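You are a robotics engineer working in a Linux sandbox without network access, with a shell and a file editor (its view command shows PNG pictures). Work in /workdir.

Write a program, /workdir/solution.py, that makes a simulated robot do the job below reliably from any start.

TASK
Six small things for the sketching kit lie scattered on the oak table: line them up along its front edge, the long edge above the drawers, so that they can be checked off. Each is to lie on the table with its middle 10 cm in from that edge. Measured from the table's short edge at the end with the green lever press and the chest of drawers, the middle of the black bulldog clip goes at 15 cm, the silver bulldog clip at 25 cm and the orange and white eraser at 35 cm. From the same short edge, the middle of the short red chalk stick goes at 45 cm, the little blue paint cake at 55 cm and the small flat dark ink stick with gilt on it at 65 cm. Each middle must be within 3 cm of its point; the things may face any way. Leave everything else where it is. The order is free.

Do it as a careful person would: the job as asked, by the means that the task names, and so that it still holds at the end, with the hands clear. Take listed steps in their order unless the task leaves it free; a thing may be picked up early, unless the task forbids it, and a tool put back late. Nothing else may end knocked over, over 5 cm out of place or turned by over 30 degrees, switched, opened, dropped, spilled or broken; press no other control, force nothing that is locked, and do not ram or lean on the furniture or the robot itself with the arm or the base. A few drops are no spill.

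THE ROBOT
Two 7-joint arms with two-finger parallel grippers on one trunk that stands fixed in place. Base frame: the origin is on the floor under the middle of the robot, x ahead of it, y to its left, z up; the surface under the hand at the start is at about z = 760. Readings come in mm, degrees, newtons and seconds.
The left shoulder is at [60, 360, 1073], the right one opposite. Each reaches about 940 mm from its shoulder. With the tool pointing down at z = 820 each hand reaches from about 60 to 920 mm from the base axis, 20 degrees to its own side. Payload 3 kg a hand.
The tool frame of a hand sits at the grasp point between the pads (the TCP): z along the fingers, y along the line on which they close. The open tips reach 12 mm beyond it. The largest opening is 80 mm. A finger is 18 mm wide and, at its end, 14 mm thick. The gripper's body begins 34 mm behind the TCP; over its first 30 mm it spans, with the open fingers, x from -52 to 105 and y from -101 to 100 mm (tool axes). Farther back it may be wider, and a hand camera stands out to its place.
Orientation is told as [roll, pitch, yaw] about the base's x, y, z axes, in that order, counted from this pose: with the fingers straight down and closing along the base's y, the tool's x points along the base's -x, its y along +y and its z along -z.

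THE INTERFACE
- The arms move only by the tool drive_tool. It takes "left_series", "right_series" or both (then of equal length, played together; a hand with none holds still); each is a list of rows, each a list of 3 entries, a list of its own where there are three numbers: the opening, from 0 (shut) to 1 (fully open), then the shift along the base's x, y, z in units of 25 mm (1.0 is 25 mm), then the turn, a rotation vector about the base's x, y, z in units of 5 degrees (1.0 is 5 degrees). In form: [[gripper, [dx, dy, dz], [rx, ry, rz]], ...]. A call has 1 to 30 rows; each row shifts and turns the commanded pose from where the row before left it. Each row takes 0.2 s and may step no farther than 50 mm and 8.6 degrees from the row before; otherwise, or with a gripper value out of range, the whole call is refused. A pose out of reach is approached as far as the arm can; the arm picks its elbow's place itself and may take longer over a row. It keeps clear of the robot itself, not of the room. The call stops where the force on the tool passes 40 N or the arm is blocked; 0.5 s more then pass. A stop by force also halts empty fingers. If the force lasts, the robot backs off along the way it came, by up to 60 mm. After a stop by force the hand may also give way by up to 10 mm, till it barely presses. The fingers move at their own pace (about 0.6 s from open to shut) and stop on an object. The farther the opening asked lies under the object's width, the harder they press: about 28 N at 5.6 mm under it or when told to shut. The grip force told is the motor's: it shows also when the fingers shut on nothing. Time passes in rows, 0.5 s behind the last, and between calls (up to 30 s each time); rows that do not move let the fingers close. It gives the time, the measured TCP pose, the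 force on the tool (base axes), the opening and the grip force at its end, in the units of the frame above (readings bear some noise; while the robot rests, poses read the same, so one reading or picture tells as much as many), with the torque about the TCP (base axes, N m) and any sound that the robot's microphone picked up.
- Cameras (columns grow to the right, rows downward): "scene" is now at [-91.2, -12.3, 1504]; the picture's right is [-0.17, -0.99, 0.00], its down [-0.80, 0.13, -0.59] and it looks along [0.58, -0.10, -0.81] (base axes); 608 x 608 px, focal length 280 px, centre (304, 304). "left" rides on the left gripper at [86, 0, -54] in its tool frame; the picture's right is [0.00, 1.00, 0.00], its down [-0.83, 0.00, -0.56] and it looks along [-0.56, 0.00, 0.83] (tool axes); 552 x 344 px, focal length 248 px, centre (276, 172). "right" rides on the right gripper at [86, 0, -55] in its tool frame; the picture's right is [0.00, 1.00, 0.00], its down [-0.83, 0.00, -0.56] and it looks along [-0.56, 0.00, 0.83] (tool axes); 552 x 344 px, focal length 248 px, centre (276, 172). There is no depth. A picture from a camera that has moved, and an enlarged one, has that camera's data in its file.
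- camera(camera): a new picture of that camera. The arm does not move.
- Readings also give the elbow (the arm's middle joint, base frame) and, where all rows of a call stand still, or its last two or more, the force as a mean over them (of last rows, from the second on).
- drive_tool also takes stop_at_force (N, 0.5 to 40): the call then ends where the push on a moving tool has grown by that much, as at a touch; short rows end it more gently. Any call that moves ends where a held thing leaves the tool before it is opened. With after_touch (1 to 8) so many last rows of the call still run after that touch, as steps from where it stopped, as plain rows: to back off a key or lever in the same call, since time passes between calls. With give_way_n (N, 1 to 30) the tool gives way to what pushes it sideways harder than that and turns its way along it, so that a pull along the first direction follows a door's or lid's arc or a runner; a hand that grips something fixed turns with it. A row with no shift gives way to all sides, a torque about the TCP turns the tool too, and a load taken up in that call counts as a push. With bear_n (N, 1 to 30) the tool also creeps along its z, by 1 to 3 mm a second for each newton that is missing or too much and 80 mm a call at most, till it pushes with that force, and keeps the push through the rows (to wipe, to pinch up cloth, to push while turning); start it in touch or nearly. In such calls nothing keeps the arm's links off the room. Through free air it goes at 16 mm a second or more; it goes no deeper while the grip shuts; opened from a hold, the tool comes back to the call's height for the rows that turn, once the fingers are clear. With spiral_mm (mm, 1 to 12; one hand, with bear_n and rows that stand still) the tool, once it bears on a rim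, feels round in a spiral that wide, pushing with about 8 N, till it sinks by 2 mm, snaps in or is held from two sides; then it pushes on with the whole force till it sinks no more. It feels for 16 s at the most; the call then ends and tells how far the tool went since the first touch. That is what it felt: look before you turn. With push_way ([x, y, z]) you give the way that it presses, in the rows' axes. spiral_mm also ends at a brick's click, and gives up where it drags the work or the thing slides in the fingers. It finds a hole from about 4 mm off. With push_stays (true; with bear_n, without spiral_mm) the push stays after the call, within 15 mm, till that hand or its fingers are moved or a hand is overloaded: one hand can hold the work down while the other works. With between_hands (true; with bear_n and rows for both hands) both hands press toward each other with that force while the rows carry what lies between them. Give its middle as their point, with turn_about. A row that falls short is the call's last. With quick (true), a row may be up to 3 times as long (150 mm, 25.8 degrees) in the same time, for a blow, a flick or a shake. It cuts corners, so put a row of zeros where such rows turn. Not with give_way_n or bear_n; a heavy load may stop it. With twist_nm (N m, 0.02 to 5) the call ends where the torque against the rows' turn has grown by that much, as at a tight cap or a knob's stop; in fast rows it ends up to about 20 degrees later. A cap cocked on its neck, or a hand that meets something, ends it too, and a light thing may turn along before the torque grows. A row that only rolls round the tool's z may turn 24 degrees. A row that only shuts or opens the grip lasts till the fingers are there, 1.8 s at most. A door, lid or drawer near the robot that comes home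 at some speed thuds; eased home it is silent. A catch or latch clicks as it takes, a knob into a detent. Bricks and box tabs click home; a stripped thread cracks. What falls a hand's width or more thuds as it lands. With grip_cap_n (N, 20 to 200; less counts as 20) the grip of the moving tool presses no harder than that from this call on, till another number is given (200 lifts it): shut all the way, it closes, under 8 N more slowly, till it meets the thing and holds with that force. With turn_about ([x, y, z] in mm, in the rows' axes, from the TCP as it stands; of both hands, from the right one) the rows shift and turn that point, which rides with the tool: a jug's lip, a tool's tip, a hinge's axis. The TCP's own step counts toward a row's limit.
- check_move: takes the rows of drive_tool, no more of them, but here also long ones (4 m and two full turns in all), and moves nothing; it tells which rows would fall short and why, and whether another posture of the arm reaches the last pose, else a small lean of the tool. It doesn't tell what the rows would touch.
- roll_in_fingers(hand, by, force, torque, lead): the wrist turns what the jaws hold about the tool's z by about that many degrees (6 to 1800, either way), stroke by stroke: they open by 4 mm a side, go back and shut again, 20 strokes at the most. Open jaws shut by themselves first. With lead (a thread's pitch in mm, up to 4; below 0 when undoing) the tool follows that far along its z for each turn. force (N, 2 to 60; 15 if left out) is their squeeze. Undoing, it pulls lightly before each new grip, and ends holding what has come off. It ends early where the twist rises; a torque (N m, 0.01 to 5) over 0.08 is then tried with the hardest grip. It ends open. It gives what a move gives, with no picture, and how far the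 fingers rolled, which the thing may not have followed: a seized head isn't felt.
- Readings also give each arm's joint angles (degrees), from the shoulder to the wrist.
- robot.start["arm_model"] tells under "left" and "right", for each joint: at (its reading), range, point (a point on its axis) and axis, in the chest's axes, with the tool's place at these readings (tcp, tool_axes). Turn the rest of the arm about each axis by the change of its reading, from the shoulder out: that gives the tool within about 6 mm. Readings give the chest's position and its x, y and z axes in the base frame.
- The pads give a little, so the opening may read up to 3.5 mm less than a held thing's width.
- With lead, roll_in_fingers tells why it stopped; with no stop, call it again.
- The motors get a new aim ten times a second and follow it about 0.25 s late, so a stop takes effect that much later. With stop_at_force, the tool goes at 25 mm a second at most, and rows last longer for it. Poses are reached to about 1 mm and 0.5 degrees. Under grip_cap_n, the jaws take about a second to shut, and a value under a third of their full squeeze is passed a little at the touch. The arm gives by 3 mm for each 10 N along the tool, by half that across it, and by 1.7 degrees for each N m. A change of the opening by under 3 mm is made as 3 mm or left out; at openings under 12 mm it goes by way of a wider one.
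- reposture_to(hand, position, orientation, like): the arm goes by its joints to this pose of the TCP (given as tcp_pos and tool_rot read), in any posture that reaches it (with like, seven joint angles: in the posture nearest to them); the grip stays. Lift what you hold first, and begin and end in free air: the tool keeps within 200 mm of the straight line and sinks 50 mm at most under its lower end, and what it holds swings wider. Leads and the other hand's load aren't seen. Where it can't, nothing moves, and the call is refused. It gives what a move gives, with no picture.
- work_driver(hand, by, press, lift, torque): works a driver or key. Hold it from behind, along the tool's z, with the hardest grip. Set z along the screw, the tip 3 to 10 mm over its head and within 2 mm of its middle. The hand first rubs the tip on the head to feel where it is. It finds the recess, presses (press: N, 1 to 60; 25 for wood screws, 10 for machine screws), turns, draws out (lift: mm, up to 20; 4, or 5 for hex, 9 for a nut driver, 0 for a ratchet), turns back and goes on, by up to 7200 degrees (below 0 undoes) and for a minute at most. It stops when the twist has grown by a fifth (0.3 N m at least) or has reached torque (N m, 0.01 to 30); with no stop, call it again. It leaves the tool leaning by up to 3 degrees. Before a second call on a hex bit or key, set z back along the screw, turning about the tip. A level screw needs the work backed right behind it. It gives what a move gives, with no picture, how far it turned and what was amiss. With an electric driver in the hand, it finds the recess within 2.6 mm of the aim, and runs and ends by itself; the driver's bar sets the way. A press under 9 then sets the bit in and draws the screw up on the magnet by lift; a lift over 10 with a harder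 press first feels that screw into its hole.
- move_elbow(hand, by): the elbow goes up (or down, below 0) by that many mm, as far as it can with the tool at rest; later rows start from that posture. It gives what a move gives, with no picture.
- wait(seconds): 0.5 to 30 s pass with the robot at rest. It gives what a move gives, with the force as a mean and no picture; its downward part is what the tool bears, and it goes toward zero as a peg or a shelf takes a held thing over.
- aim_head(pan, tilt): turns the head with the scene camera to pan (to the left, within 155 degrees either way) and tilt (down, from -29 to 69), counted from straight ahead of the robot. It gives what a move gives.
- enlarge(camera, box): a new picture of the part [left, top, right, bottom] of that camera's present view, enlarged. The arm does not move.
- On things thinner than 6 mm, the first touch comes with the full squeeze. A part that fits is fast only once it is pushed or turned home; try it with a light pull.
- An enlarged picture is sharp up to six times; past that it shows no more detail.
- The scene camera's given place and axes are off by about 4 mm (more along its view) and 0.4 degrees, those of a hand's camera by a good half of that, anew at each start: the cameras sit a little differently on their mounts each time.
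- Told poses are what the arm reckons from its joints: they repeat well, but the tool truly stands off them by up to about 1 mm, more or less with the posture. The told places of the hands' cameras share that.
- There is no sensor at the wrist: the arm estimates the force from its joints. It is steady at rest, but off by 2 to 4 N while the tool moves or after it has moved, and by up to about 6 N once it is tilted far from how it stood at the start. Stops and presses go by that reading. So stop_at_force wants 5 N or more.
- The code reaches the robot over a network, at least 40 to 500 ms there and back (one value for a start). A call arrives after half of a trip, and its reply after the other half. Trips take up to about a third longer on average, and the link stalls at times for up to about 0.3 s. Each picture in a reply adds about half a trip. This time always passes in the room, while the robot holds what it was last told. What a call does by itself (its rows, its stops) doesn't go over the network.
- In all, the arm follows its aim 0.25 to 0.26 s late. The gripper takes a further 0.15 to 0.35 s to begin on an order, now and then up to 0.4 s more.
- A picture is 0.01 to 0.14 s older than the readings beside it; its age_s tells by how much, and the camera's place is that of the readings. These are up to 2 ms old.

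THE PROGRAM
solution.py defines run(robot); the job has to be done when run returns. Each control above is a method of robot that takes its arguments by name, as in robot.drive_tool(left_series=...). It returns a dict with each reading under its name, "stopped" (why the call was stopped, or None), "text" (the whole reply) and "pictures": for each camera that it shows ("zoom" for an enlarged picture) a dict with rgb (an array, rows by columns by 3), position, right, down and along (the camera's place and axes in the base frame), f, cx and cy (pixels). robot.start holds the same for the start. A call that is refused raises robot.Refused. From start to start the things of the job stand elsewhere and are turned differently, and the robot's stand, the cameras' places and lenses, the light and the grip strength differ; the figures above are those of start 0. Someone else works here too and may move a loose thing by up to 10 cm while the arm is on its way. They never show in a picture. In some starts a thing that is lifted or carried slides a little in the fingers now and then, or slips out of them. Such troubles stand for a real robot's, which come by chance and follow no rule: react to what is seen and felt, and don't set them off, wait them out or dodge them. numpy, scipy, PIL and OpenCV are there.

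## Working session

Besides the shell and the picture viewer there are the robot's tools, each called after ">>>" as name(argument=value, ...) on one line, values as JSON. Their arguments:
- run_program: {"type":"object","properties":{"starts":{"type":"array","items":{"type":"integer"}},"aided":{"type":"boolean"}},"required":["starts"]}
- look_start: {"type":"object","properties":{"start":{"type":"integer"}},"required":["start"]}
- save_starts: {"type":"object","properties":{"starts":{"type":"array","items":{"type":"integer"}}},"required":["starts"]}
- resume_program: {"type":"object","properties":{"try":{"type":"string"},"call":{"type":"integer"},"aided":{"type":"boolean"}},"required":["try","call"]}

Start 0 reads:
t: 0.0
left_tcp_pos: [622.6, 293.1, 1046.9]
left_tool_rot: [0.0, 0.0, 0.0]
left_wrist_force: [0.0, 0.0, 0.0]
left_torque: [0.0, 0.0, 0.0]
left_opening: 80.0
left_grip_force: 0.1
left_joint angles: [4.2, 4.5, 2.6, 116.6, -0.2, 58.8, 7.0]
left_elbow: [165.9, 347.9, 1381.9]
right_tcp_pos: [487.5, -242.4, 1052.8]
right_tool_rot: [0.0, -0.1, -0.1]
right_wrist_force: [0.0, 0.0, 0.0]
right_torque: [0.0, 0.0, 0.0]
right_opening: 80.0
right_grip_force: 0.0
right_joint angles: [7.3, -16.9, 7.8, 139.7, 2.7, 57.0, 13.3]
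right_elbow: [45.0, -351.1, 1399.1]
chest position: [-0.1, 0.1, 1073.1]
chest axes: [[1.0, -0.0002, 0.0], [0.0002, 1.0, 0.0], [0.0, 0.0, 1.0]]
head pan, tilt: [-9.6, 54.0]
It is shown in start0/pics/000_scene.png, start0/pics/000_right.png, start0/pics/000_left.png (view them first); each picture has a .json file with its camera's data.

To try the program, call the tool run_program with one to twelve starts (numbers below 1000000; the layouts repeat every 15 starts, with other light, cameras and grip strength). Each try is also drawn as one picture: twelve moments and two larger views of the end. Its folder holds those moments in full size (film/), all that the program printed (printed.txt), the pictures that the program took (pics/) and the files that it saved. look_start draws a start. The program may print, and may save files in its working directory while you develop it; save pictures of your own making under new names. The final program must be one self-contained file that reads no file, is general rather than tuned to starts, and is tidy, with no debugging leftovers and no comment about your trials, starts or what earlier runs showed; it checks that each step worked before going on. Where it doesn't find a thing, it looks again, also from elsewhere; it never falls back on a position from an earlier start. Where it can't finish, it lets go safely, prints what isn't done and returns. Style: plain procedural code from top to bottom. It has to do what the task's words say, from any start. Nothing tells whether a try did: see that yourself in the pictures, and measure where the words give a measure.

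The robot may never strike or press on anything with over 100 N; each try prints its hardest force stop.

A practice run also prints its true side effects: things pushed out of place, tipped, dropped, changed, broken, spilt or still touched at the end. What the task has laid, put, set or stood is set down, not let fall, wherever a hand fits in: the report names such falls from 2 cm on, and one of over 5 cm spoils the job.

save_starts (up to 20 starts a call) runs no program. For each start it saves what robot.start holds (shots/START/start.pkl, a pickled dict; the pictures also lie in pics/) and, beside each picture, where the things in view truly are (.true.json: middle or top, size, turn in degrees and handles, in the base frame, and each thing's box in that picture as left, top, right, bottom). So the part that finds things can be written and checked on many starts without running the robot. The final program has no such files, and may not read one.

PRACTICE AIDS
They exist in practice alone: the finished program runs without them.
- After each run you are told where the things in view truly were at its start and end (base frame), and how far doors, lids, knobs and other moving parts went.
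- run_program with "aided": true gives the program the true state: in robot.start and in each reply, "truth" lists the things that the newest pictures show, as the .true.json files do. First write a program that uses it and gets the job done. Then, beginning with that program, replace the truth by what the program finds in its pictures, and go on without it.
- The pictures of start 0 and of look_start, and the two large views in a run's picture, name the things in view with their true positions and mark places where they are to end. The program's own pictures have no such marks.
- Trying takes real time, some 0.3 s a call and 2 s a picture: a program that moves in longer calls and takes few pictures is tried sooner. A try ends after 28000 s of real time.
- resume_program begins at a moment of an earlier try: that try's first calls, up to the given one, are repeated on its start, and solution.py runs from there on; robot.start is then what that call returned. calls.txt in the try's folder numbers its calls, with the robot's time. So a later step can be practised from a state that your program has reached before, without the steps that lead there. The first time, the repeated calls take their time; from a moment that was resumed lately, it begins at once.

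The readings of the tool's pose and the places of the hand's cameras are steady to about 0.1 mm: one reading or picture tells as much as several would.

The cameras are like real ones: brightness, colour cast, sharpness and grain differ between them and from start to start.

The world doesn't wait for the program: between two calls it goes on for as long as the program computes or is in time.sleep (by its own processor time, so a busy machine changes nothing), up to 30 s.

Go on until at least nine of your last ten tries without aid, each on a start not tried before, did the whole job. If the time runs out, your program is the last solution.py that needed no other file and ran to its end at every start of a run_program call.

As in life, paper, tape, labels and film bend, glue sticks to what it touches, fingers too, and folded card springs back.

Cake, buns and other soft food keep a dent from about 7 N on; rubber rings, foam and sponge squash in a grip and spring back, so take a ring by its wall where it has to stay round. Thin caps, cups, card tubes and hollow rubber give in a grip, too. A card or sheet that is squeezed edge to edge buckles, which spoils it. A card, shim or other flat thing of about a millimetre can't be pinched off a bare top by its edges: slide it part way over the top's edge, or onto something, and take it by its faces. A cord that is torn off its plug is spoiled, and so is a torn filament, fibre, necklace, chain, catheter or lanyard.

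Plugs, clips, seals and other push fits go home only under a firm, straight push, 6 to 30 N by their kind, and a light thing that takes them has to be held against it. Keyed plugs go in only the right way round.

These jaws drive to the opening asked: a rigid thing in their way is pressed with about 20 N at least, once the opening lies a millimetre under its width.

```bash
cd /workdir; ls -laR . | head -50; cat start0/pics/*.json; nproc; python3 -V
```

```text
.:
total 16
drwxr-xr-x  4 agent agent 4096 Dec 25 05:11 .
drwxr-xr-x 22 root  root  4096 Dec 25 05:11 ..
drwxr-xr-x  2 agent agent 4096 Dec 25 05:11 pics
drwxr-xr-x  3 agent agent 4096 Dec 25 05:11 start0

./pics:
total 8
drwxr-xr-x 2 agent agent 4096 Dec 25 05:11 .
drwxr-xr-x 4 agent agent 4096 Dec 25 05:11 ..

./start0:
total 12
drwxr-xr-x 3 agent agent 4096 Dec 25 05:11 .
drwxr-xr-x 4 agent agent 4096 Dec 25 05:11 ..
drwxr-xr-x 2 agent agent 4096 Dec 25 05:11 pics

./start0/pics:
total 1184
drwxr-xr-x 2 agent agent   4096 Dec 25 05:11 .
drwxr-xr-x 3 agent agent   4096 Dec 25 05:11 ..
-rw-r--r-- 1 agent agent    195 Jan  1  1970 000_left.json
-rw-r--r-- 1 agent agent 349024 Jan  1  1970 000_left.png
-rw-r--r-- 1 agent agent    193 Jan  1  1970 000_right.json
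-rw-r--r-- 1 agent agent 300549 Jan  1  1970 000_right.png
-rw-r--r-- 1 agent agent    193 Jan  1  1970 000_scene.json
-rw-r--r-- 1 agent agent 536459 Jan  1  1970 000_scene.png
{"position": [535.9, 294.3, 1101.8], "right": [0.0008, 1.0, -0.0002], "down": [0.8263, -0.0005, 0.5632], "along": [0.5632, -0.0007, -0.8263], "f": 247.6, "cx": 276.0, "cy": 172.0, "age_s": 0.037}{"position": [400.9, -242.4, 1107.7], "right": [0.0023, 1.0, 0.0007], "down": [0.826, -0.0023, 0.5636], "along": [0.5636, -0.0008, -0.826], "f": 247.6, "cx": 276.0, "cy": 172.0, "age_s": 0.042}{"position": [-91.2, -12.3, 1504.0], "right": [-0.1666, -0.986, 0.0], "down": [-0.7974, 0.1347, -0.5883], "along": [0.58, -0.098, -0.8087], "f": 280.2, "cx": 304.0, "cy": 304.0, "age_s": 0.037}2
Python 3.13.15
```

View /workdir/start0/pics/000_scene.png

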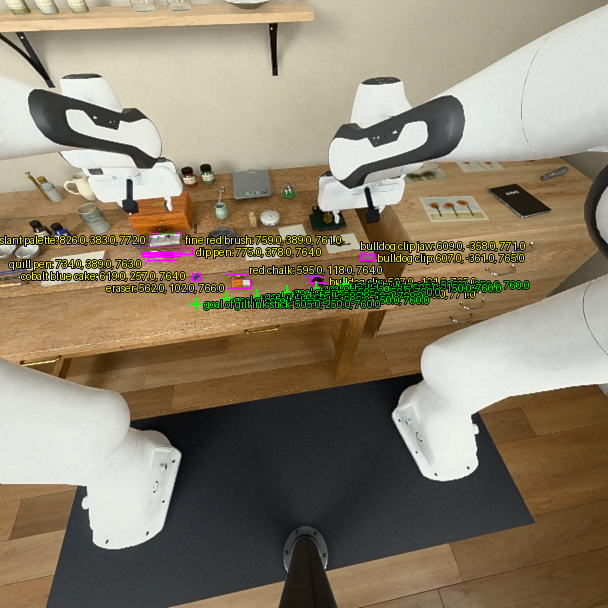

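View /workdir/start0/pics/000_right.png

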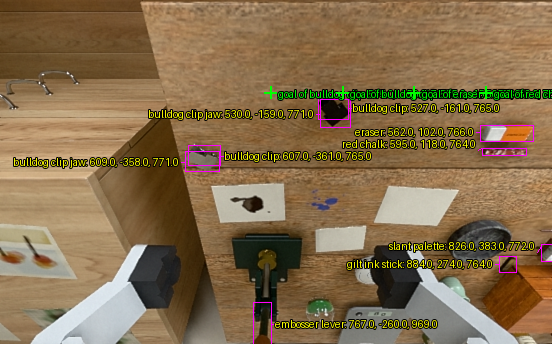

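View /workdir/start0/pics/000_left.png

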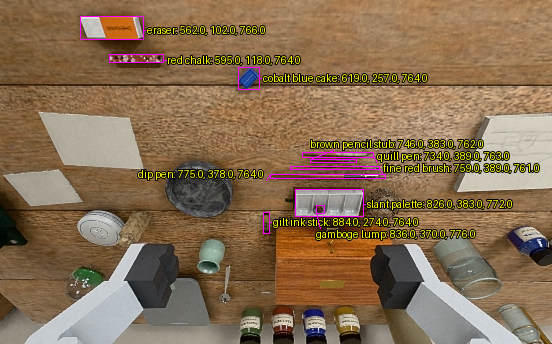

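>>> save_starts(starts=[0,1,2,3,4,5,6,7,8,9,10,11,12,13,14])

```text
shots/0: start.pkl, pics/000_scene.true.json, pics/000_right.true.json, pics/000_left.true.json
shots/1: start.pkl, pics/000_scene.true.json, pics/000_right.true.json, pics/000_left.true.json
shots/2: start.pkl, pics/000_scene.true.json, pics/000_right.true.json, pics/000_left.true.json
shots/3: start.pkl, pics/000_scene.true.json, pics/000_right.true.json, pics/000_left.true.json
shots/4: start.pkl, pics/000_scene.true.json, pics/000_right.true.json, pics/000_left.true.json
shots/5: start.pkl, pics/000_scene.true.json, pics/000_right.true.json, pics/000_left.true.json
shots/6: start.pkl, pics/000_scene.true.json, pics/000_right.true.json, pics/000_left.true.json
shots/7: start.pkl, pics/000_scene.true.json, pics/000_right.true.json, pics/000_left.true.json
shots/8: start.pkl, pics/000_scene.true.json, pics/000_right.true.json, pics/000_left.true.json
shots/9: start.pkl, pics/000_scene.true.json, pics/000_right.true.json, pics/000_left.true.json
shots/10: start.pkl, pics/000_scene.true.json, pics/000_right.true.json, pics/000_left.true.json
shots/11: start.pkl, pics/000_scene.true.json, pics/000_right.true.json, pics/000_left.true.json
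shots/12: start.pkl, pics/000_scene.true.json, pics/000_right.true.json, pics/000_left.true.json
shots/13: start.pkl, pics/000_scene.true.json, pics/000_right.true.json, pics/000_left.true.json
shots/14: start.pkl, pics/000_scene.true.json, pics/000_right.true.json, pics/000_left.true.json
```

```bash
cd /workdir; ls -R shots | head -40; pip list 2>/dev/null; free -g
```

```text
shots:
0
1
10
11
12
13
14
2
3
4
5
6
7
8
9

shots/0:
pics
start.pkl

shots/0/pics:
000_left.json
000_left.png
000_left.true.json
000_right.json
000_right.png
000_right.true.json
000_scene.json
000_scene.png
000_scene.true.json

shots/1:
pics
start.pkl

shots/1/pics:
000_left.json
000_left.png
000_left.true.json
               total        used        free      shared  buff/cache   available
Mem:               3           0           3           0           0           3
Swap:              0           0           0
```

```bash
cd /workdir; python3 -c "
import pickle,json
d=pickle.load(open('shots/0/start.pkl','rb'))
for k,v in d.items():
    if k=='pictures':
        for c,p in v.items(): print(c,{a:(b.shape if hasattr(b,'shape') else b) for a,b in p.items()})
    else: print(k,repr(v))
"; cat shots/0/pics/000_scene.true.json; echo; cat shots/0/pics/000_left.true.json; python3 -c "
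import cv2,scipy,numpy,PIL;print(cv2.__version__,scipy.__version__,numpy.__version__,PIL.__version__)
import importlib
for m in ['torch','sklearn','matplotlib','skimage','numba','jax']:
    try: importlib.import_module(m);print(m,'ok')
    except Exception as e: print(m,'no')
"; which gcc g++ cc
```

```text
stopped None
text 't: 0.0\nleft_tcp_pos: [622.6, 293.1, 1046.9]\nleft_tool_rot: [0.0, 0.0, 0.0]\nleft_wrist_force: [0.0, 0.0, 0.0]\nleft_torque: [0.0, 0.0, 0.0]\nleft_opening: 80.0\nleft_grip_force: 0.1\nleft_joint angles: [4.2, 4.5, 2.6, 116.6, -0.2, 58.8, 7.0]\nleft_elbow: [165.9, 347.9, 1381.9]\nright_tcp_pos: [487.5, -242.4, 1052.8]\nright_tool_rot: [0.0, -0.1, -0.1]\nright_wrist_force: [0.0, 0.0, 0.0]\nright_torque: [0.0, 0.0, 0.0]\nright_opening: 80.0\nright_grip_force: 0.0\nright_joint angles: [7.3, -16.9, 7.8, 139.7, 2.7, 57.0, 13.3]\nright_elbow: [45.0, -351.1, 1399.1]\nchest position: [-0.1, 0.1, 1073.1]\nchest axes: [[1.0, -0.0002, 0.0], [0.0002, 1.0, 0.0], [0.0, 0.0, 1.0]]\nhead pan, tilt: [-9.6, 54.0]'
t 0.0
left_tcp_pos [622.6, 293.1, 1046.9]
left_tool_rot [0.0, 0.0, 0.0]
left_wrist_force [0.0, 0.0, 0.0]
left_torque [0.0, 0.0, 0.0]
left_opening 80.0
left_grip_force 0.1
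left_joint angles [4.2, 4.5, 2.6, 116.6, -0.2, 58.8, 7.0]
left_elbow [165.9, 347.9, 1381.9]
right_tcp_pos [487.5, -242.4, 1052.8]
right_tool_rot [0.0, -0.1, -0.1]
right_wrist_force [0.0, 0.0, 0.0]
right_torque [0.0, 0.0, 0.0]
right_opening 80.0
right_grip_force 0.0
right_joint angles [7.3, -16.9, 7.8, 139.7, 2.7, 57.0, 13.3]
right_elbow [45.0, -351.1, 1399.1]
chest position [-0.1, 0.1, 1073.1]
chest axes [[1.0, -0.0002, 0.0], [0.0002, 1.0, 0.0], [0.0, 0.0, 1.0]]
head pan, tilt [-9.6, 54.0]
scene {'position': (3,), 'right': (3,), 'down': (3,), 'along': (3,), 'f': 280.2, 'cx': 304.0, 'cy': 304.0, 'age_s': 0.037, 'rgb': (608, 608, 3)}
right {'position': (3,), 'right': (3,), 'down': (3,), 'along': (3,), 'f': 247.6, 'cx': 276.0, 'cy': 172.0, 'age_s': 0.042, 'rgb': (344, 552, 3)}
left {'position': (3,), 'right': (3,), 'down': (3,), 'along': (3,), 'f': 247.6, 'cx': 276.0, 'cy': 172.0, 'age_s': 0.037, 'rgb': (344, 552, 3)}
arm_model {'left': {'at': [4.18, 4.48, 2.65, 116.64, -0.21, 58.84, 6.97], 'range': [[-164.0, 164.0], [-99.0, 99.0], [-164.0, 164.0], [6.0, 174.0], [-164.0, 164.0], [-33.0, 179.0], [-209.0, 119.0]], 'point': [[60.0, 360.0, 0.0], [60.0, 360.0, 0.0], [84.6, 358.2, 315.0], [166.3, 348.4, 308.6], [535.0, 303.8, 180.8], [535.0, 303.8, 180.8], [622.4, 293.1, 73.8]], 'axis': [[0.0, 0.0, -1.0], [0.0729, 0.9973, 0.0], [-0.078, 0.0057, -0.9969], [0.1188, 0.9929, -0.0036], [-0.8498, 0.1036, 0.5168], [0.1207, 0.9927, -0.0005], [-0.0006, 0.0005, 1.0]], 'slides': [False, False, False, False, False, False, False], 'tcp': [622.5, 293.1, -26.2], 'tool_axes': [[-1.0, -0.0007, -0.0006], [-0.0007, 1.0, -0.0005], [0.0006, -0.0005, -1.0]]}, 'right': {'at': [7.27, -16.88, 7.78, 139.66, 2.71, 57.04, 13.3], 'range': [[-164.0, 164.0], [-99.0, 99.0], [-164.0, 164.0], [6.0, 174.0], [-164.0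, 164.0], [-33.0, 179.0], [-209.0, 119.0]], 'point': [[60.0, -360.0, 0.0], [60.0, -360.0, 0.0], [-31.0, -371.6, 302.4], [45.2, -350.6, 326.1], [401.7, -262.7, 186.8], [401.7, -262.7, 186.8], [487.4, -242.4, 79.9]], 'axis': [[0.0, 0.0, 1.0], [-0.1265, 0.992, 0.0], [-0.288, -0.0367, 0.9569], [-0.2538, 0.9664, -0.0393], [0.8173, 0.1926, -0.5431], [-0.2291, 0.9734, 0.0004], [0.0011, 0.0007, -1.0]], 'slides': [False, False, False, False, False, False, False], 'tcp': [487.5, -242.4, -20.1], 'tool_axes': [[-1.0, 0.0009, -0.0011], [0.0009, 1.0, 0.0007], [0.0011, 0.0007, -1.0]]}}
{"time_s": 0.0, "things": [{"name": "bulldog clip", "centre": [527.0, -161.0, 765.0], "size": [44.0, 32.0, 10.0], "yaw": -137.0, "tilt": 0, "foot_top_z": [760.0, 770.0], "box": [311, 282, 325, 287]}, {"name": "oak table front strip", "top": [525.0, 400.0, 760.0], "size": [1520.0, 230.0], "yaw": -90.0}, {"name": "bulldog clip", "centre": [607.0, -361.0, 765.0], "size": [44.0, 32.0, 10.0], "yaw": -133.0, "tilt": 0, "foot_top_z": [760.0, 770.0], "box": [359, 259, 373, 263]}, {"name": "eraser", "centre": [562.0, 102.0, 766.0], "size": [62.0, 22.0, 12.0], "yaw": -90.0, "tilt": 0, "foot_top_z": [760.0, 772.0], "box": [231, 279, 250, 288]}, {"name": "red chalk", "centre": [595.0, 118.0, 764.0], "size": [62.0, 8.0, 8.0], "yaw": -90.0, "tilt": 0, "foot_top_z": [760.0, 767.0], "box": [227, 274, 245, 279]}, {"name": "cobalt blue cake", "centre": [619.0, 257.0, 764.0], "size": [24.0, 16.0, 8.0], "yaw": -47.0, "tilt": 0, "foot_top_z": [760.0, 768.0], "box": [192, 273, 200, 280]}, {"name": "gilt ink stick", "centre": [884.0, 274.0, 764.0], "size": [11.0, 48.0, 7.0], "yaw": -90.0, "tilt": 0, "foot_top_z": [760.0, 767.0]}, {"name": "embosser lever", "centre": [767.0, -260.0, 969.0], "handles": [[745.0, -260.0, 995.0]],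 "moves": "turns", "axis": [0.0, -1.0, 0.0], "pivot": [852.0, -260.0, 884.0], "now": -0.0, "shut_open": [0.0, 50.0]}, {"name": "bulldog clip jaw", "centre": [530.0, -159.0, 771.0], "moves": "turns", "axis": [0.68, -0.74, 0.0], "pivot": [529.0, -160.0, 766.0], "now": -0.0, "shut_open": [0.0, 32.0], "box": [310, 276, 325, 283]}, {"name": "quill pen", "centre": [734.0, 389.0, 763.0], "size": [110.0, 7.0, 6.0], "yaw": -91.0, "tilt": 0, "foot_top_z": [760.0, 766.0], "box": [148, 256, 177, 260]}, {"name": "brown pencil stub", "centre": [746.0, 383.0, 762.0], "size": [74.0, 4.0, 4.0], "yaw": -92.0, "tilt": 0, "foot_top_z": [760.0, 764.0]}, {"name": "bulldog clip jaw", "centre": [609.0, -358.0, 771.0], "moves": "turns", "axis": [0.73, -0.69, 0.0], "pivot": [608.0, -359.0, 766.0], "now": -0.0, "shut_open": [0.0, 32.0], "box": [360, 254, 374, 260]}, {"name": "fine red brush", "centre": [759.0, 389.0, 761.0], "size": [147.0, 3.0, 3.0], "yaw": -91.0, "tilt": 0, "foot_top_z": [760.0, 763.0], "box": [142, 252, 181, 256]}, {"name": "dip pen", "centre": [775.0, 378.0, 764.0], "size": [191.0, 8.0, 7.0], "yaw": -90.0, "tilt": 0, "foot_top_z": [760.0, 767.0], "box": [141, 247, 192, 254]}, {"name": "slant palette", "centre": [826.0, 383.0, 772.0], "size": [113.0, 51.0, 13.0], "yaw": -90.0, "tilt": 0, "foot_top_z": [766.0, 778.0], "box": [149, 233, 181, 247]}, {"name": "gamboge lump", "centre": [836.0, 370.0, 776.0], "size": [14.0, 16.0, 10.0], "yaw": -90.0, "tilt": 0, "foot_top_z": [770.0, 781.0]}]}
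{"time_s": 0.0, "things": [{"name": "bulldog clip", "centre": [527.0, -161.0, 765.0], "size": [44.0, 32.0, 10.0], "yaw": -137.0, "tilt": 0, "foot_top_z": [760.0, 770.0]}, {"name": "oak table front strip", "top": [525.0, 400.0, 760.0], "size": [1520.0, 230.0], "yaw": -90.0}, {"name": "bulldog clip", "centre": [607.0, -361.0, 765.0], "size": [44.0, 32.0, 10.0], "yaw": -133.0, "tilt": 0, "foot_top_z": [760.0, 770.0]}, {"name": "eraser", "centre": [562.0, 102.0, 766.0], "size": [62.0, 22.0, 12.0], "yaw": -90.0, "tilt": 0, "foot_top_z": [760.0, 772.0], "box": [80, 16, 143, 39]}, {"name": "red chalk", "centre": [595.0, 118.0, 764.0], "size": [62.0, 8.0, 8.0], "yaw": -90.0, "tilt": 0, "foot_top_z": [760.0, 767.0], "box": [109, 54, 163, 62]}, {"name": "cobalt blue cake", "centre": [619.0, 257.0, 764.0], "size": [24.0, 16.0, 8.0], "yaw": -47.0, "tilt": 0, "foot_top_z": [760.0, 768.0], "box": [238, 67, 259, 89]}, {"name": "gilt ink stick", "centre": [884.0, 274.0, 764.0], "size": [11.0, 48.0, 7.0], "yaw": -90.0, "tilt": 0, "foot_top_z": [760.0, 767.0], "box": [263, 212, 269, 233]}, {"name": "embosser lever", "centre": [767.0, -260.0, 969.0], "handles": [[745.0, -260.0, 995.0]], "moves": "turns", "axis": [0.0, -1.0, 0.0], "pivot": [852.0, -260.0, 884.0], "now": -0.0, "shut_open": [0.0, 50.0]}, {"name": "bulldog clip jaw", "centre": [530.0, -159.0, 771.0], "moves": "turns", "axis": [0.68, -0.74, 0.0], "pivot": [529.0, -160.0, 766.0], "now": -0.0, "shut_open": [0.0, 32.0]}, {"name": "quill pen", "centre": [734.0, 389.0, 763.0], "size": [110.0, 7.0, 6.0], "yaw": -91.0, "tilt": 0, "foot_top_z": [760.0, 766.0], "box": [302, 152, 373, 157]}, {"name": "brown pencil stub", "centre": [746.0, 383.0, 762.0], "size": [74.0, 4.0, 4.0], "yaw": -92.0, "tilt": 0, "foot_top_z": [760.0, 764.0], "box":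 [310, 159, 356, 162]}, {"name": "bulldog clip jaw", "centre": [609.0, -358.0, 771.0], "moves": "turns", "axis": [0.73, -0.69, 0.0], "pivot": [608.0, -359.0, 766.0], "now": -0.0, "shut_open": [0.0, 32.0]}, {"name": "fine red brush", "centre": [759.0, 389.0, 761.0], "size": [147.0, 3.0, 3.0], "yaw": -91.0, "tilt": 0, "foot_top_z": [760.0, 763.0], "box": [290, 166, 379, 169]}, {"name": "dip pen", "centre": [775.0, 378.0, 764.0], "size": [191.0, 8.0, 7.0], "yaw": -90.0, "tilt": 0, "foot_top_z": [760.0, 767.0], "box": [270, 174, 385, 178]}, {"name": "slant palette", "centre": [826.0, 383.0, 772.0], "size": [113.0, 51.0, 13.0], "yaw": -90.0, "tilt": 0, "foot_top_z": [766.0, 778.0], "box": [295, 189, 363, 216]}, {"name": "gamboge lump", "centre": [836.0, 370.0, 776.0], "size": [14.0, 16.0, 10.0], "yaw": -90.0, "tilt": 0, "foot_top_z": [770.0, 781.0], "box": [316, 205, 324, 213]}]}4.12.0 1.16.1 2.3.5 12.3.0
torch no
sklearn no
matplotlib no
skimage no
numba no
jax nowhich: no gcc in (/usr/local/sbin:/usr/local/bin:/usr/sbin:/usr/bin:/sbin:/bin)
which: no g++ in (/usr/local/sbin:/usr/local/bin:/usr/sbin:/usr/bin:/sbin:/bin)
which: no cc in (/usr/local/sbin:/usr/local/bin:/usr/sbin:/usr/bin:/sbin:/bin)
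```

```bash
cd /workdir; mkdir -p dev view; cat > dev/summ.py <<'E'
import json,pickle,sys,glob
for s in range(15):
    d=pickle.load(open(f'shots/{s}/start.pkl','rb'))
    T={}
    for c in ['scene','left','right']:
        for t in json.load(open(f'shots/{s}/pics/000_{c}.true.json'))['things']:
            T[(t['name'],tuple(t.get('centre',t.get('top'))))]=t
    print('==',s,d['left_tcp_pos'],d['right_tcp_pos'],d['head pan, tilt'],[round(p['f'],1) for p in d['pictures'].values()], d['pictures']['scene']['position'])
    for (n,c),t in sorted(T.items()):
        if n in('bulldog clip jaw',): continue
        if n in ('quill pen','brown pencil stub','fine red brush','gamboge lump') and s>0: continue
        print('   ',n,c,t.get('size'),t.get('yaw'),t.get('tilt'),t.get('foot_top_z'))
E
python3 dev/summ.py
```

```text
== 0 [622.6, 293.1, 1046.9] [487.5, -242.4, 1052.8] [-9.6, 54.0] [280.2, 247.6, 247.6] [ -91.2  -12.3 1504. ]
    brown pencil stub (746.0, 383.0, 762.0) [74.0, 4.0, 4.0] -92.0 0 [760.0, 764.0]
    bulldog clip (527.0, -161.0, 765.0) [44.0, 32.0, 10.0] -137.0 0 [760.0, 770.0]
    bulldog clip (607.0, -361.0, 765.0) [44.0, 32.0, 10.0] -133.0 0 [760.0, 770.0]
    cobalt blue cake (619.0, 257.0, 764.0) [24.0, 16.0, 8.0] -47.0 0 [760.0, 768.0]
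    dip pen (775.0, 378.0, 764.0) [191.0, 8.0, 7.0] -90.0 0 [760.0, 767.0]
    embosser lever (767.0, -260.0, 969.0) None None None None
    eraser (562.0, 102.0, 766.0) [62.0, 22.0, 12.0] -90.0 0 [760.0, 772.0]
    fine red brush (759.0, 389.0, 761.0) [147.0, 3.0, 3.0] -91.0 0 [760.0, 763.0]
    gamboge lump (836.0, 370.0, 776.0) [14.0, 16.0, 10.0] -90.0 0 [770.0, 781.0]
    gilt ink stick (884.0, 274.0, 764.0) [11.0, 48.0, 7.0] -90.0 0 [760.0, 767.0]
    oak table front strip (525.0, 400.0, 760.0) [1520.0, 230.0] -90.0 None None
    quill pen (734.0, 389.0, 763.0) [110.0, 7.0, 6.0] -91.0 0 [760.0, 766.0]
    red chalk (595.0, 118.0, 764.0) [62.0, 8.0, 8.0] -90.0 0 [760.0, 767.0]
    slant palette (826.0, 383.0, 772.0) [113.0, 51.0, 13.0] -90.0 0 [766.0, 778.0]
== 1 [529.6, 356.3, 962.0] [600.5, -171.0, 1005.4] [6.6, 41.8] [248.5, 247.6, 247.6] [ -79.9    9.7 1520.8]
    blotted card (658.0, -240.0, 761.0) [127.0, 89.0, 2.0] -87.0 0 [760.0, 761.0]
    cobalt blue cake (513.0, 315.0, 764.0) [24.0, 16.0, 8.0] 33.0 0 [760.0, 768.0]
    dip pen (725.0, 428.0, 764.0) [191.0, 8.0, 7.0] -90.0 0 [760.0, 767.0]
    embosser lever (717.0, -210.0, 969.0) None None None None
    embossing die (782.0, -210.0, 817.0) None None None None
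    eraser (553.0, 162.0, 766.0) [62.0, 22.0, 12.0] -90.0 0 [760.0, 772.0]
    gilt ink stick (777.0, 336.0, 764.0) [11.0, 48.0, 7.0] -90.0 0 [760.0, 767.0]
    oak table front strip (475.0, 450.0, 760.0) [1520.0, 230.0] -90.0 None None
    red chalk (525.0, 163.0, 764.0) [62.0, 8.0, 8.0] -90.0 0 [760.0, 767.0]
    right ribbon tab (778.0, 366.0, 763.0) None None None None
    small presentation card (755.0, -60.0, 761.0) [100.0, 70.0, 2.0] -84.0 0 [760.0, 761.0]
== 2 [562.8, 188.5, 1027.3] [580.5, -200.9, 985.6] [-13.0, 40.0] [310.8, 247.6, 247.6] [ -80.3  -19.3 1523.5]
    blotted card (708.0, -340.0, 761.0) [127.0, 89.0, 2.0] -87.0 0 [760.0, 761.0]
    bulldog clip (519.0, -191.0, 765.0) [44.0, 32.0, 10.0] -45.0 0 [760.0, 770.0]
    bulldog clip (605.0, -274.0, 765.0) [44.0, 32.0, 10.0] 171.0 0 [760.0, 770.0]
    cobalt blue cake (551.0, 185.0, 764.0) [24.0, 16.0, 8.0] 64.0 0 [760.0, 768.0]
    embosser lever (767.0, -310.0, 969.0) None None None None
    embossing die (832.0, -310.0, 817.0) None None None None
    eraser (636.0, 42.0, 766.0) [62.0, 22.0, 12.0] -90.0 0 [760.0, 772.0]
    gilt ink stick (824.0, 253.0, 764.0) [11.0, 48.0, 7.0] -90.0 0 [760.0, 767.0]
    oak table front strip (525.0, 350.0, 760.0) [1520.0, 230.0] -90.0 None None
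    red chalk (477.0, 113.0, 764.0) [62.0, 8.0, 8.0] -90.0 0 [760.0, 767.0]
    small presentation card (805.0, -160.0, 761.0) [100.0, 70.0, 2.0] -84.0 0 [760.0, 761.0]
    trial card (715.0, -35.0, 761.0) [127.0, 89.0, 2.0] -94.0 0 [760.0, 761.0]
== 3 [524.6, 158.3, 1051.4] [595.6, -357.8, 957.2] [-17.0, 51.2] [250.5, 247.6, 247.6] [ -89.5  -22.7 1506. ]
    blotted card (658.0, -340.0, 761.0) [127.0, 89.0, 2.0] -87.0 0 [760.0, 761.0]
    bulldog clip (520.0, -114.0, 765.0) [44.0, 32.0, 10.0] -124.0 0 [760.0, 770.0]
    bulldog clip (539.0, -343.0, 765.0) [44.0, 32.0, 10.0] -27.0 0 [760.0, 770.0]
    cobalt blue cake (562.0, 103.0, 764.0) [24.0, 16.0, 8.0] 57.0 0 [760.0, 768.0]
    embosser lever (717.0, -310.0, 969.0) None None None None
    embossing die (782.0, -310.0, 817.0) None None None None
    eraser (599.0, 44.0, 766.0) [62.0, 22.0, 12.0] -90.0 0 [760.0, 772.0]
    gilt ink stick (768.0, 225.0, 764.0) [11.0, 48.0, 7.0] -90.0 0 [760.0, 767.0]
    oak table front strip (475.0, 350.0, 760.0) [1520.0, 230.0] -90.0 None None
    red chalk (571.0, -45.0, 764.0) [62.0, 8.0, 8.0] -90.0 0 [760.0, 767.0]
    slate inkstone (750.0, 115.0, 770.0) [110.0, 109.0, 20.0] -90.0 0 [760.0, 780.0]
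    small presentation card (755.0, -160.0, 761.0) [100.0, 70.0, 2.0] -84.0 0 [760.0, 761.0]
    trial card (665.0, -35.0, 761.0) [127.0, 89.0, 2.0] -94.0 0 [760.0, 761.0]
== 4 [499.1, 221.7, 952.1] [587.7, -282.7, 1013.0] [-7.8, 38.0] [240.1, 247.6, 247.6] [ -77.5  -11.9 1526.5]
    blotted card (658.0, -340.0, 761.0) [127.0, 89.0, 2.0] -87.0 0 [760.0, 761.0]
    bulldog clip (508.0, -211.0, 765.0) [44.0, 32.0, 10.0] 15.0 0 [760.0, 770.0]
    bulldog clip (559.0, -350.0, 765.0) [44.0, 32.0, 10.0] 147.0 0 [760.0, 770.0]
    cobalt blue cake (554.0, 132.0, 764.0) [24.0, 16.0, 8.0] -5.0 0 [760.0, 768.0]
    dip pen (725.0, 328.0, 764.0) [191.0, 8.0, 7.0] -90.0 0 [760.0, 767.0]
    embosser lever (717.0, -310.0, 969.0) None None None None
    embossing die (782.0, -310.0, 817.0) None None None None
    eraser (597.0, 77.0, 766.0) [62.0, 22.0, 12.0] -90.0 0 [760.0, 772.0]
    gilt ink stick (815.0, 223.0, 764.0) [11.0, 48.0, 7.0] -90.0 0 [760.0, 767.0]
    oak table front strip (475.0, 350.0, 760.0) [1520.0, 230.0] -90.0 None None
    red chalk (536.0, 27.0, 764.0) [62.0, 8.0, 8.0] -90.0 0 [760.0, 767.0]
== 5 [595.0, 162.4, 1040.8] [583.9, -303.7, 1034.1] [-1.6, 45.2] [234.5, 247.6, 247.6] [ -82.    -2.3 1515.8]
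    blotted card (658.0, -340.0, 761.0) [127.0, 89.0, 2.0] -87.0 0 [760.0, 761.0]
    bulldog clip (483.0, -186.0, 765.0) [44.0, 32.0, 10.0] -25.0 0 [760.0, 770.0]
    bulldog clip (496.0, -405.0, 765.0) [44.0, 32.0, 10.0] 24.0 0 [760.0, 770.0]
    cobalt blue cake (541.0, 185.0, 764.0) [24.0, 16.0, 8.0] -53.0 0 [760.0, 768.0]
    embosser lever (717.0, -310.0, 969.0) None None None None
    embossing die (782.0, -310.0, 817.0) None None None None
    eraser (511.0, 36.0, 766.0) [62.0, 22.0, 12.0] -90.0 0 [760.0, 772.0]
    gilt ink stick (810.0, 207.0, 764.0) [11.0, 48.0, 7.0] -90.0 0 [760.0, 767.0]
    oak table front strip (475.0, 350.0, 760.0) [1520.0, 230.0] -90.0 None None
    red chalk (537.0, -123.0, 764.0) [62.0, 8.0, 8.0] -90.0 0 [760.0, 767.0]
    slate inkstone (750.0, 115.0, 770.0) [110.0, 109.0, 20.0] -90.0 0 [760.0, 780.0]
== 6 [621.2, 229.8, 1053.9] [490.2, -192.9, 1038.6] [-9.2, 46.4] [285.9, 247.6, 247.6] [ -84.   -13.  1514.2]
    bulldog clip (552.0, -385.0, 765.0) [44.0, 32.0, 10.0] 34.0 0 [760.0, 770.0]
    bulldog clip (624.0, -267.0, 765.0) [44.0, 32.0, 10.0] -133.0 0 [760.0, 770.0]
    cobalt blue cake (615.0, 124.0, 764.0) [24.0, 16.0, 8.0] -171.0 0 [760.0, 768.0]
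    dip pen (775.0, 328.0, 764.0) [191.0, 8.0, 7.0] -90.0 0 [760.0, 767.0]
    embosser lever (767.0, -310.0, 969.0) None None None None
    eraser (625.0, 70.0, 766.0) [62.0, 22.0, 12.0] -90.0 0 [760.0, 772.0]
    gilt ink stick (838.0, 248.0, 764.0) [11.0, 48.0, 7.0] -90.0 0 [760.0, 767.0]
    oak table front strip (525.0, 350.0, 760.0) [1520.0, 230.0] -90.0 None None
    red chalk (568.0, 62.0, 764.0) [62.0, 8.0, 8.0] -90.0 0 [760.0, 767.0]
    slant palette (826.0, 333.0, 772.0) [113.0, 51.0, 13.0] -90.0 0 [766.0, 778.0]
    slate inkstone (800.0, 115.0, 770.0) [110.0, 109.0, 20.0] -90.0 0 [760.0, 780.0]
== 7 [654.7, 235.2, 975.5] [456.4, -267.0, 956.0] [-0.3, 47.1] [263.5, 247.6, 247.6] [-8.3600e+01 -5.0000e-01  1.5132e+03]
    bulldog clip (606.0, -191.0, 765.0) [44.0, 32.0, 10.0] 151.0 0 [760.0, 770.0]
    bulldog clip (633.0, -376.0, 765.0) [44.0, 32.0, 10.0] 17.0 0 [760.0, 770.0]
    cobalt blue cake (629.0, 172.0, 764.0) [24.0, 16.0, 8.0] -90.0 0 [760.0, 768.0]
    dip pen (775.0, 328.0, 764.0) [191.0, 8.0, 7.0] -90.0 0 [760.0, 767.0]
    eraser (627.0, 108.0, 766.0) [62.0, 22.0, 12.0] -90.0 0 [760.0, 772.0]
    gilt ink stick (828.0, 241.0, 764.0) [11.0, 48.0, 7.0] -90.0 0 [760.0, 767.0]
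    oak table front strip (525.0, 350.0, 760.0) [1520.0, 230.0] -90.0 None None
    red chalk (591.0, 51.0, 764.0) [62.0, 8.0, 8.0] -90.0 0 [760.0, 767.0]
    right ribbon tab (828.0, 266.0, 763.0) None None None None
    slant palette (826.0, 333.0, 772.0) [113.0, 51.0, 13.0] -90.0 0 [766.0, 778.0]
    slate inkstone (800.0, 115.0, 770.0) [110.0, 109.0, 20.0] -90.0 0 [760.0, 780.0]
== 8 [607.8, 243.1, 1009.1] [569.9, -373.0, 973.5] [-6.7, 42.9] [286.0, 247.6, 247.6] [ -80.7   -9.8 1519.2]
    blotted card (658.0, -340.0, 761.0) [127.0, 89.0, 2.0] -87.0 0 [760.0, 761.0]
    bulldog clip (481.0, -192.0, 765.0) [44.0, 32.0, 10.0] 169.0 0 [760.0, 770.0]
    cobalt blue cake (543.0, 146.0, 764.0) [24.0, 16.0, 8.0] -77.0 0 [760.0, 768.0]
    dip pen (725.0, 328.0, 764.0) [191.0, 8.0, 7.0] -90.0 0 [760.0, 767.0]
    embosser lever (717.0, -310.0, 969.0) None None None None
    embossing die (782.0, -310.0, 817.0) None None None None
    eraser (541.0, 31.0, 766.0) [62.0, 22.0, 12.0] -90.0 0 [760.0, 772.0]
    gilt ink stick (820.0, 210.0, 764.0) [11.0, 48.0, 7.0] -90.0 0 [760.0, 767.0]
    oak table front strip (475.0, 350.0, 760.0) [1520.0, 230.0] -90.0 None None
    red chalk (594.0, -141.0, 764.0) [62.0, 8.0, 8.0] -90.0 0 [760.0, 767.0]
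    right ribbon tab (778.0, 266.0, 763.0) None None None None
== 9 [541.9, 160.4, 992.4] [535.7, -406.4, 1007.6] [-14.1, 48.9] [302.4, 247.6, 247.6] [ -87.5  -19.2 1510.8]
    blotted card (608.0, -390.0, 761.0) [127.0, 89.0, 2.0] -87.0 0 [760.0, 761.0]
    bulldog clip (421.0, -266.0, 765.0) [44.0, 32.0, 10.0] 58.0 0 [760.0, 770.0]
    bulldog clip (476.0, -452.0, 765.0) [44.0, 32.0, 10.0] 54.0 0 [760.0, 770.0]
    cobalt blue cake (494.0, 133.0, 764.0) [24.0, 16.0, 8.0] 42.0 0 [760.0, 768.0]
    dip pen (675.0, 278.0, 764.0) [191.0, 8.0, 7.0] -90.0 0 [760.0, 767.0]
    embosser lever (667.0, -360.0, 969.0) None None None None
    embossing die (732.0, -360.0, 817.0) None None None None
    eraser (482.0, 16.0, 766.0) [62.0, 22.0, 12.0] -90.0 0 [760.0, 772.0]
    gilt ink stick (644.0, 158.0, 764.0) [11.0, 48.0, 7.0] -90.0 0 [760.0, 767.0]
    oak table front strip (425.0, 300.0, 760.0) [1520.0, 230.0] -90.0 None None
    red chalk (340.0, -6.0, 764.0) [62.0, 8.0, 8.0] -90.0 0 [760.0, 767.0]
    slate inkstone (700.0, 65.0, 770.0) [110.0, 109.0, 20.0] -90.0 0 [760.0, 780.0]
== 10 [566.4, 244.4, 985.2] [577.8, -129.3, 1017.1] [-4.2, 61.1] [300.9, 247.6, 247.6] [ -98.2   -4.8 1495.2]
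    bulldog clip (469.0, -147.0, 765.0) [44.0, 32.0, 10.0] -145.0 0 [760.0, 770.0]
    bulldog clip (495.0, -215.0, 765.0) [44.0, 32.0, 10.0] -155.0 0 [760.0, 770.0]
    cobalt blue cake (536.0, 202.0, 764.0) [24.0, 16.0, 8.0] -112.0 0 [760.0, 768.0]
    embosser lever (667.0, -260.0, 969.0) None None None None
    embossing die (732.0, -260.0, 817.0) None None None None
    eraser (479.0, 216.0, 766.0) [62.0, 22.0, 12.0] -90.0 0 [760.0, 772.0]
    gilt ink stick (614.0, 283.0, 764.0) [11.0, 48.0, 7.0] -90.0 0 [760.0, 767.0]
    oak table front strip (425.0, 400.0, 760.0) [1520.0, 230.0] -90.0 None None
    red chalk (446.0, 132.0, 764.0) [62.0, 8.0, 8.0] -90.0 0 [760.0, 767.0]
    right ribbon tab (728.0, 316.0, 763.0) None None None None
    slate inkstone (700.0, 165.0, 770.0) [110.0, 109.0, 20.0] -90.0 0 [760.0, 780.0]
== 11 [562.0, 246.7, 1008.1] [461.6, -148.6, 979.3] [-4.8, 62.4] [244.5, 247.6, 247.6] [ -99.9   -5.4 1493.6]
    bulldog clip (504.0, -125.0, 765.0) [44.0, 32.0, 10.0] -155.0 0 [760.0, 770.0]
    bulldog clip (512.0, -233.0, 765.0) [44.0, 32.0, 10.0] 87.0 0 [760.0, 770.0]
    dip pen (675.0, 328.0, 764.0) [191.0, 8.0, 7.0] -90.0 0 [760.0, 767.0]
    embosser lever (667.0, -310.0, 969.0) None None None None
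    eraser (519.0, 164.0, 766.0) [62.0, 22.0, 12.0] -90.0 0 [760.0, 772.0]
    gilt ink stick (609.0, 246.0, 764.0) [11.0, 48.0, 7.0] -90.0 0 [760.0, 767.0]
    oak table front strip (425.0, 350.0, 760.0) [1520.0, 230.0] -90.0 None None
    red chalk (429.0, 85.0, 764.0) [62.0, 8.0, 8.0] -90.0 0 [760.0, 767.0]
    right ribbon tab (728.0, 266.0, 763.0) None None None None
    trial card (615.0, -35.0, 761.0) [127.0, 89.0, 2.0] -94.0 0 [760.0, 761.0]
== 12 [492.9, 185.1, 976.5] [606.8, -194.1, 950.5] [-10.7, 53.4] [311.6, 247.6, 247.6] [ -90.9  -13.9 1504.7]
    blotted card (608.0, -340.0, 761.0) [127.0, 89.0, 2.0] -87.0 0 [760.0, 761.0]
    bulldog clip (477.0, -211.0, 765.0) [44.0, 32.0, 10.0] -157.0 0 [760.0, 770.0]
    bulldog clip (523.0, -140.0, 765.0) [44.0, 32.0, 10.0] -87.0 0 [760.0, 770.0]
    cobalt blue cake (464.0, 207.0, 764.0) [24.0, 16.0, 8.0] -174.0 0 [760.0, 768.0]
    embosser lever (667.0, -310.0, 969.0) None None None None
    embossing die (732.0, -310.0, 817.0) None None None None
    eraser (540.0, 27.0, 766.0) [62.0, 22.0, 12.0] -90.0 0 [760.0, 772.0]
    gilt ink stick (735.0, 239.0, 764.0) [11.0, 48.0, 7.0] -90.0 0 [760.0, 767.0]
    oak table front strip (425.0, 350.0, 760.0) [1520.0, 230.0] -90.0 None None
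    pot of red seal paste (785.0, -80.0, 772.0) [76.0, 76.0, 25.0] -90.0 0 [760.0, 785.0]
    red chalk (462.0, 88.0, 764.0) [62.0, 8.0, 8.0] -90.0 0 [760.0, 767.0]
    seal paste lid (785.0, -80.0, 783.0) [77.0, 76.0, 11.0] -90.0 180 [778.0, 789.0]
    small presentation card (705.0, -160.0, 761.0) [100.0, 70.0, 2.0] -84.0 0 [760.0, 761.0]
    trial card (615.0, -35.0, 761.0) [127.0, 89.0, 2.0] -94.0 0 [760.0, 761.0]
== 13 [657.7, 205.5, 974.8] [464.1, -219.0, 1043.0] [-7.4, 50.7] [233.2, 247.6, 247.6] [ -87.4   -9.8 1508.3]
    bulldog clip (546.0, -299.0, 765.0) [44.0, 32.0, 10.0] -70.0 0 [760.0, 770.0]
    bulldog clip (551.0, -89.0, 765.0) [44.0, 32.0, 10.0] -41.0 0 [760.0, 770.0]
    dip pen (725.0, 328.0, 764.0) [191.0, 8.0, 7.0] -90.0 0 [760.0, 767.0]
    embosser lever (717.0, -310.0, 969.0) None None None None
    eraser (589.0, 19.0, 766.0) [62.0, 22.0, 12.0] -90.0 0 [760.0, 772.0]
    gilt ink stick (800.0, 238.0, 764.0) [11.0, 48.0, 7.0] -90.0 0 [760.0, 767.0]
    oak table front strip (475.0, 350.0, 760.0) [1520.0, 230.0] -90.0 None None
    red chalk (465.0, 151.0, 764.0) [62.0, 8.0, 8.0] -90.0 0 [760.0, 767.0]
    right ribbon tab (778.0, 266.0, 763.0) None None None None
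    slant palette (776.0, 333.0, 772.0) [113.0, 51.0, 13.0] -90.0 0 [766.0, 778.0]
    slate inkstone (750.0, 115.0, 770.0) [110.0, 109.0, 20.0] -90.0 0 [760.0, 780.0]
    wooden cover (775.0, 331.0, 763.0) [118.0, 51.0, 6.0] -90.0 0 [760.0, 766.0]
== 14 [540.0, 78.8, 953.2] [483.6, -309.5, 1035.4] [-20.9, 42.1] [271.6, 247.6, 247.6] [ -85.1  -30.1 1520.4]
    bulldog clip (482.0, -207.0, 765.0) [44.0, 32.0, 10.0] 96.0 0 [760.0, 770.0]
    bulldog clip (534.0, -335.0, 765.0) [44.0, 32.0, 10.0] -138.0 0 [760.0, 770.0]
    cobalt blue cake (538.0, 85.0, 764.0) [24.0, 16.0, 8.0] -51.0 0 [760.0, 768.0]
    embosser lever (717.0, -360.0, 969.0) None None None None
    eraser (599.0, 30.0, 766.0) [62.0, 22.0, 12.0] -90.0 0 [760.0, 772.0]
    gilt ink stick (735.0, 158.0, 764.0) [11.0, 48.0, 7.0] -90.0 0 [760.0, 767.0]
    oak table front strip (475.0, 300.0, 760.0) [1520.0, 230.0] -90.0 None None
    red chalk (597.0, -157.0, 764.0) [62.0, 8.0, 8.0] -90.0 0 [760.0, 767.0]
    slate inkstone (750.0, 65.0, 770.0) [110.0, 109.0, 20.0] -90.0 0 [760.0, 780.0]
    supply drawer (582.0, -50.0, 665.0) None None None None
    trial card (665.0, -85.0, 761.0) [127.0, 89.0, 2.0] -94.0 0 [760.0, 761.0]
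```

```bash
cd /workdir; cat > dev/mont.py <<'E'
import pickle,sys,numpy as np,cv2
def ld(s): return pickle.load(open(f'shots/{s}/start.pkl','rb'))
ss=list(map(int,sys.argv[2:]))
rows=[]
for s in ss:
    d=ld(s)['pictures']
    sc=d['scene']['rgb'][60:404]
    r=np.hstack([sc,d['left']['rgb'][::-1,::-1],d['right']['rgb'][::-1,::-1]])
    r=np.ascontiguousarray(r); cv2.putText(r,str(s),(5,25),0,1,(255,0,0),2)
    rows.append(r)
cv2.imwrite(sys.argv[1],np.vstack(rows)[...,::-1])
E
python3 dev/mont.py view/m0.png 0 1 2 3; python3 dev/mont.py view/m1.png 4 5 6 7;python3 dev/mont.py view/m2.png 8 9 10 11; python3 dev/mont.py view/m3.png 12 13 14
```

```text
(no output)
```

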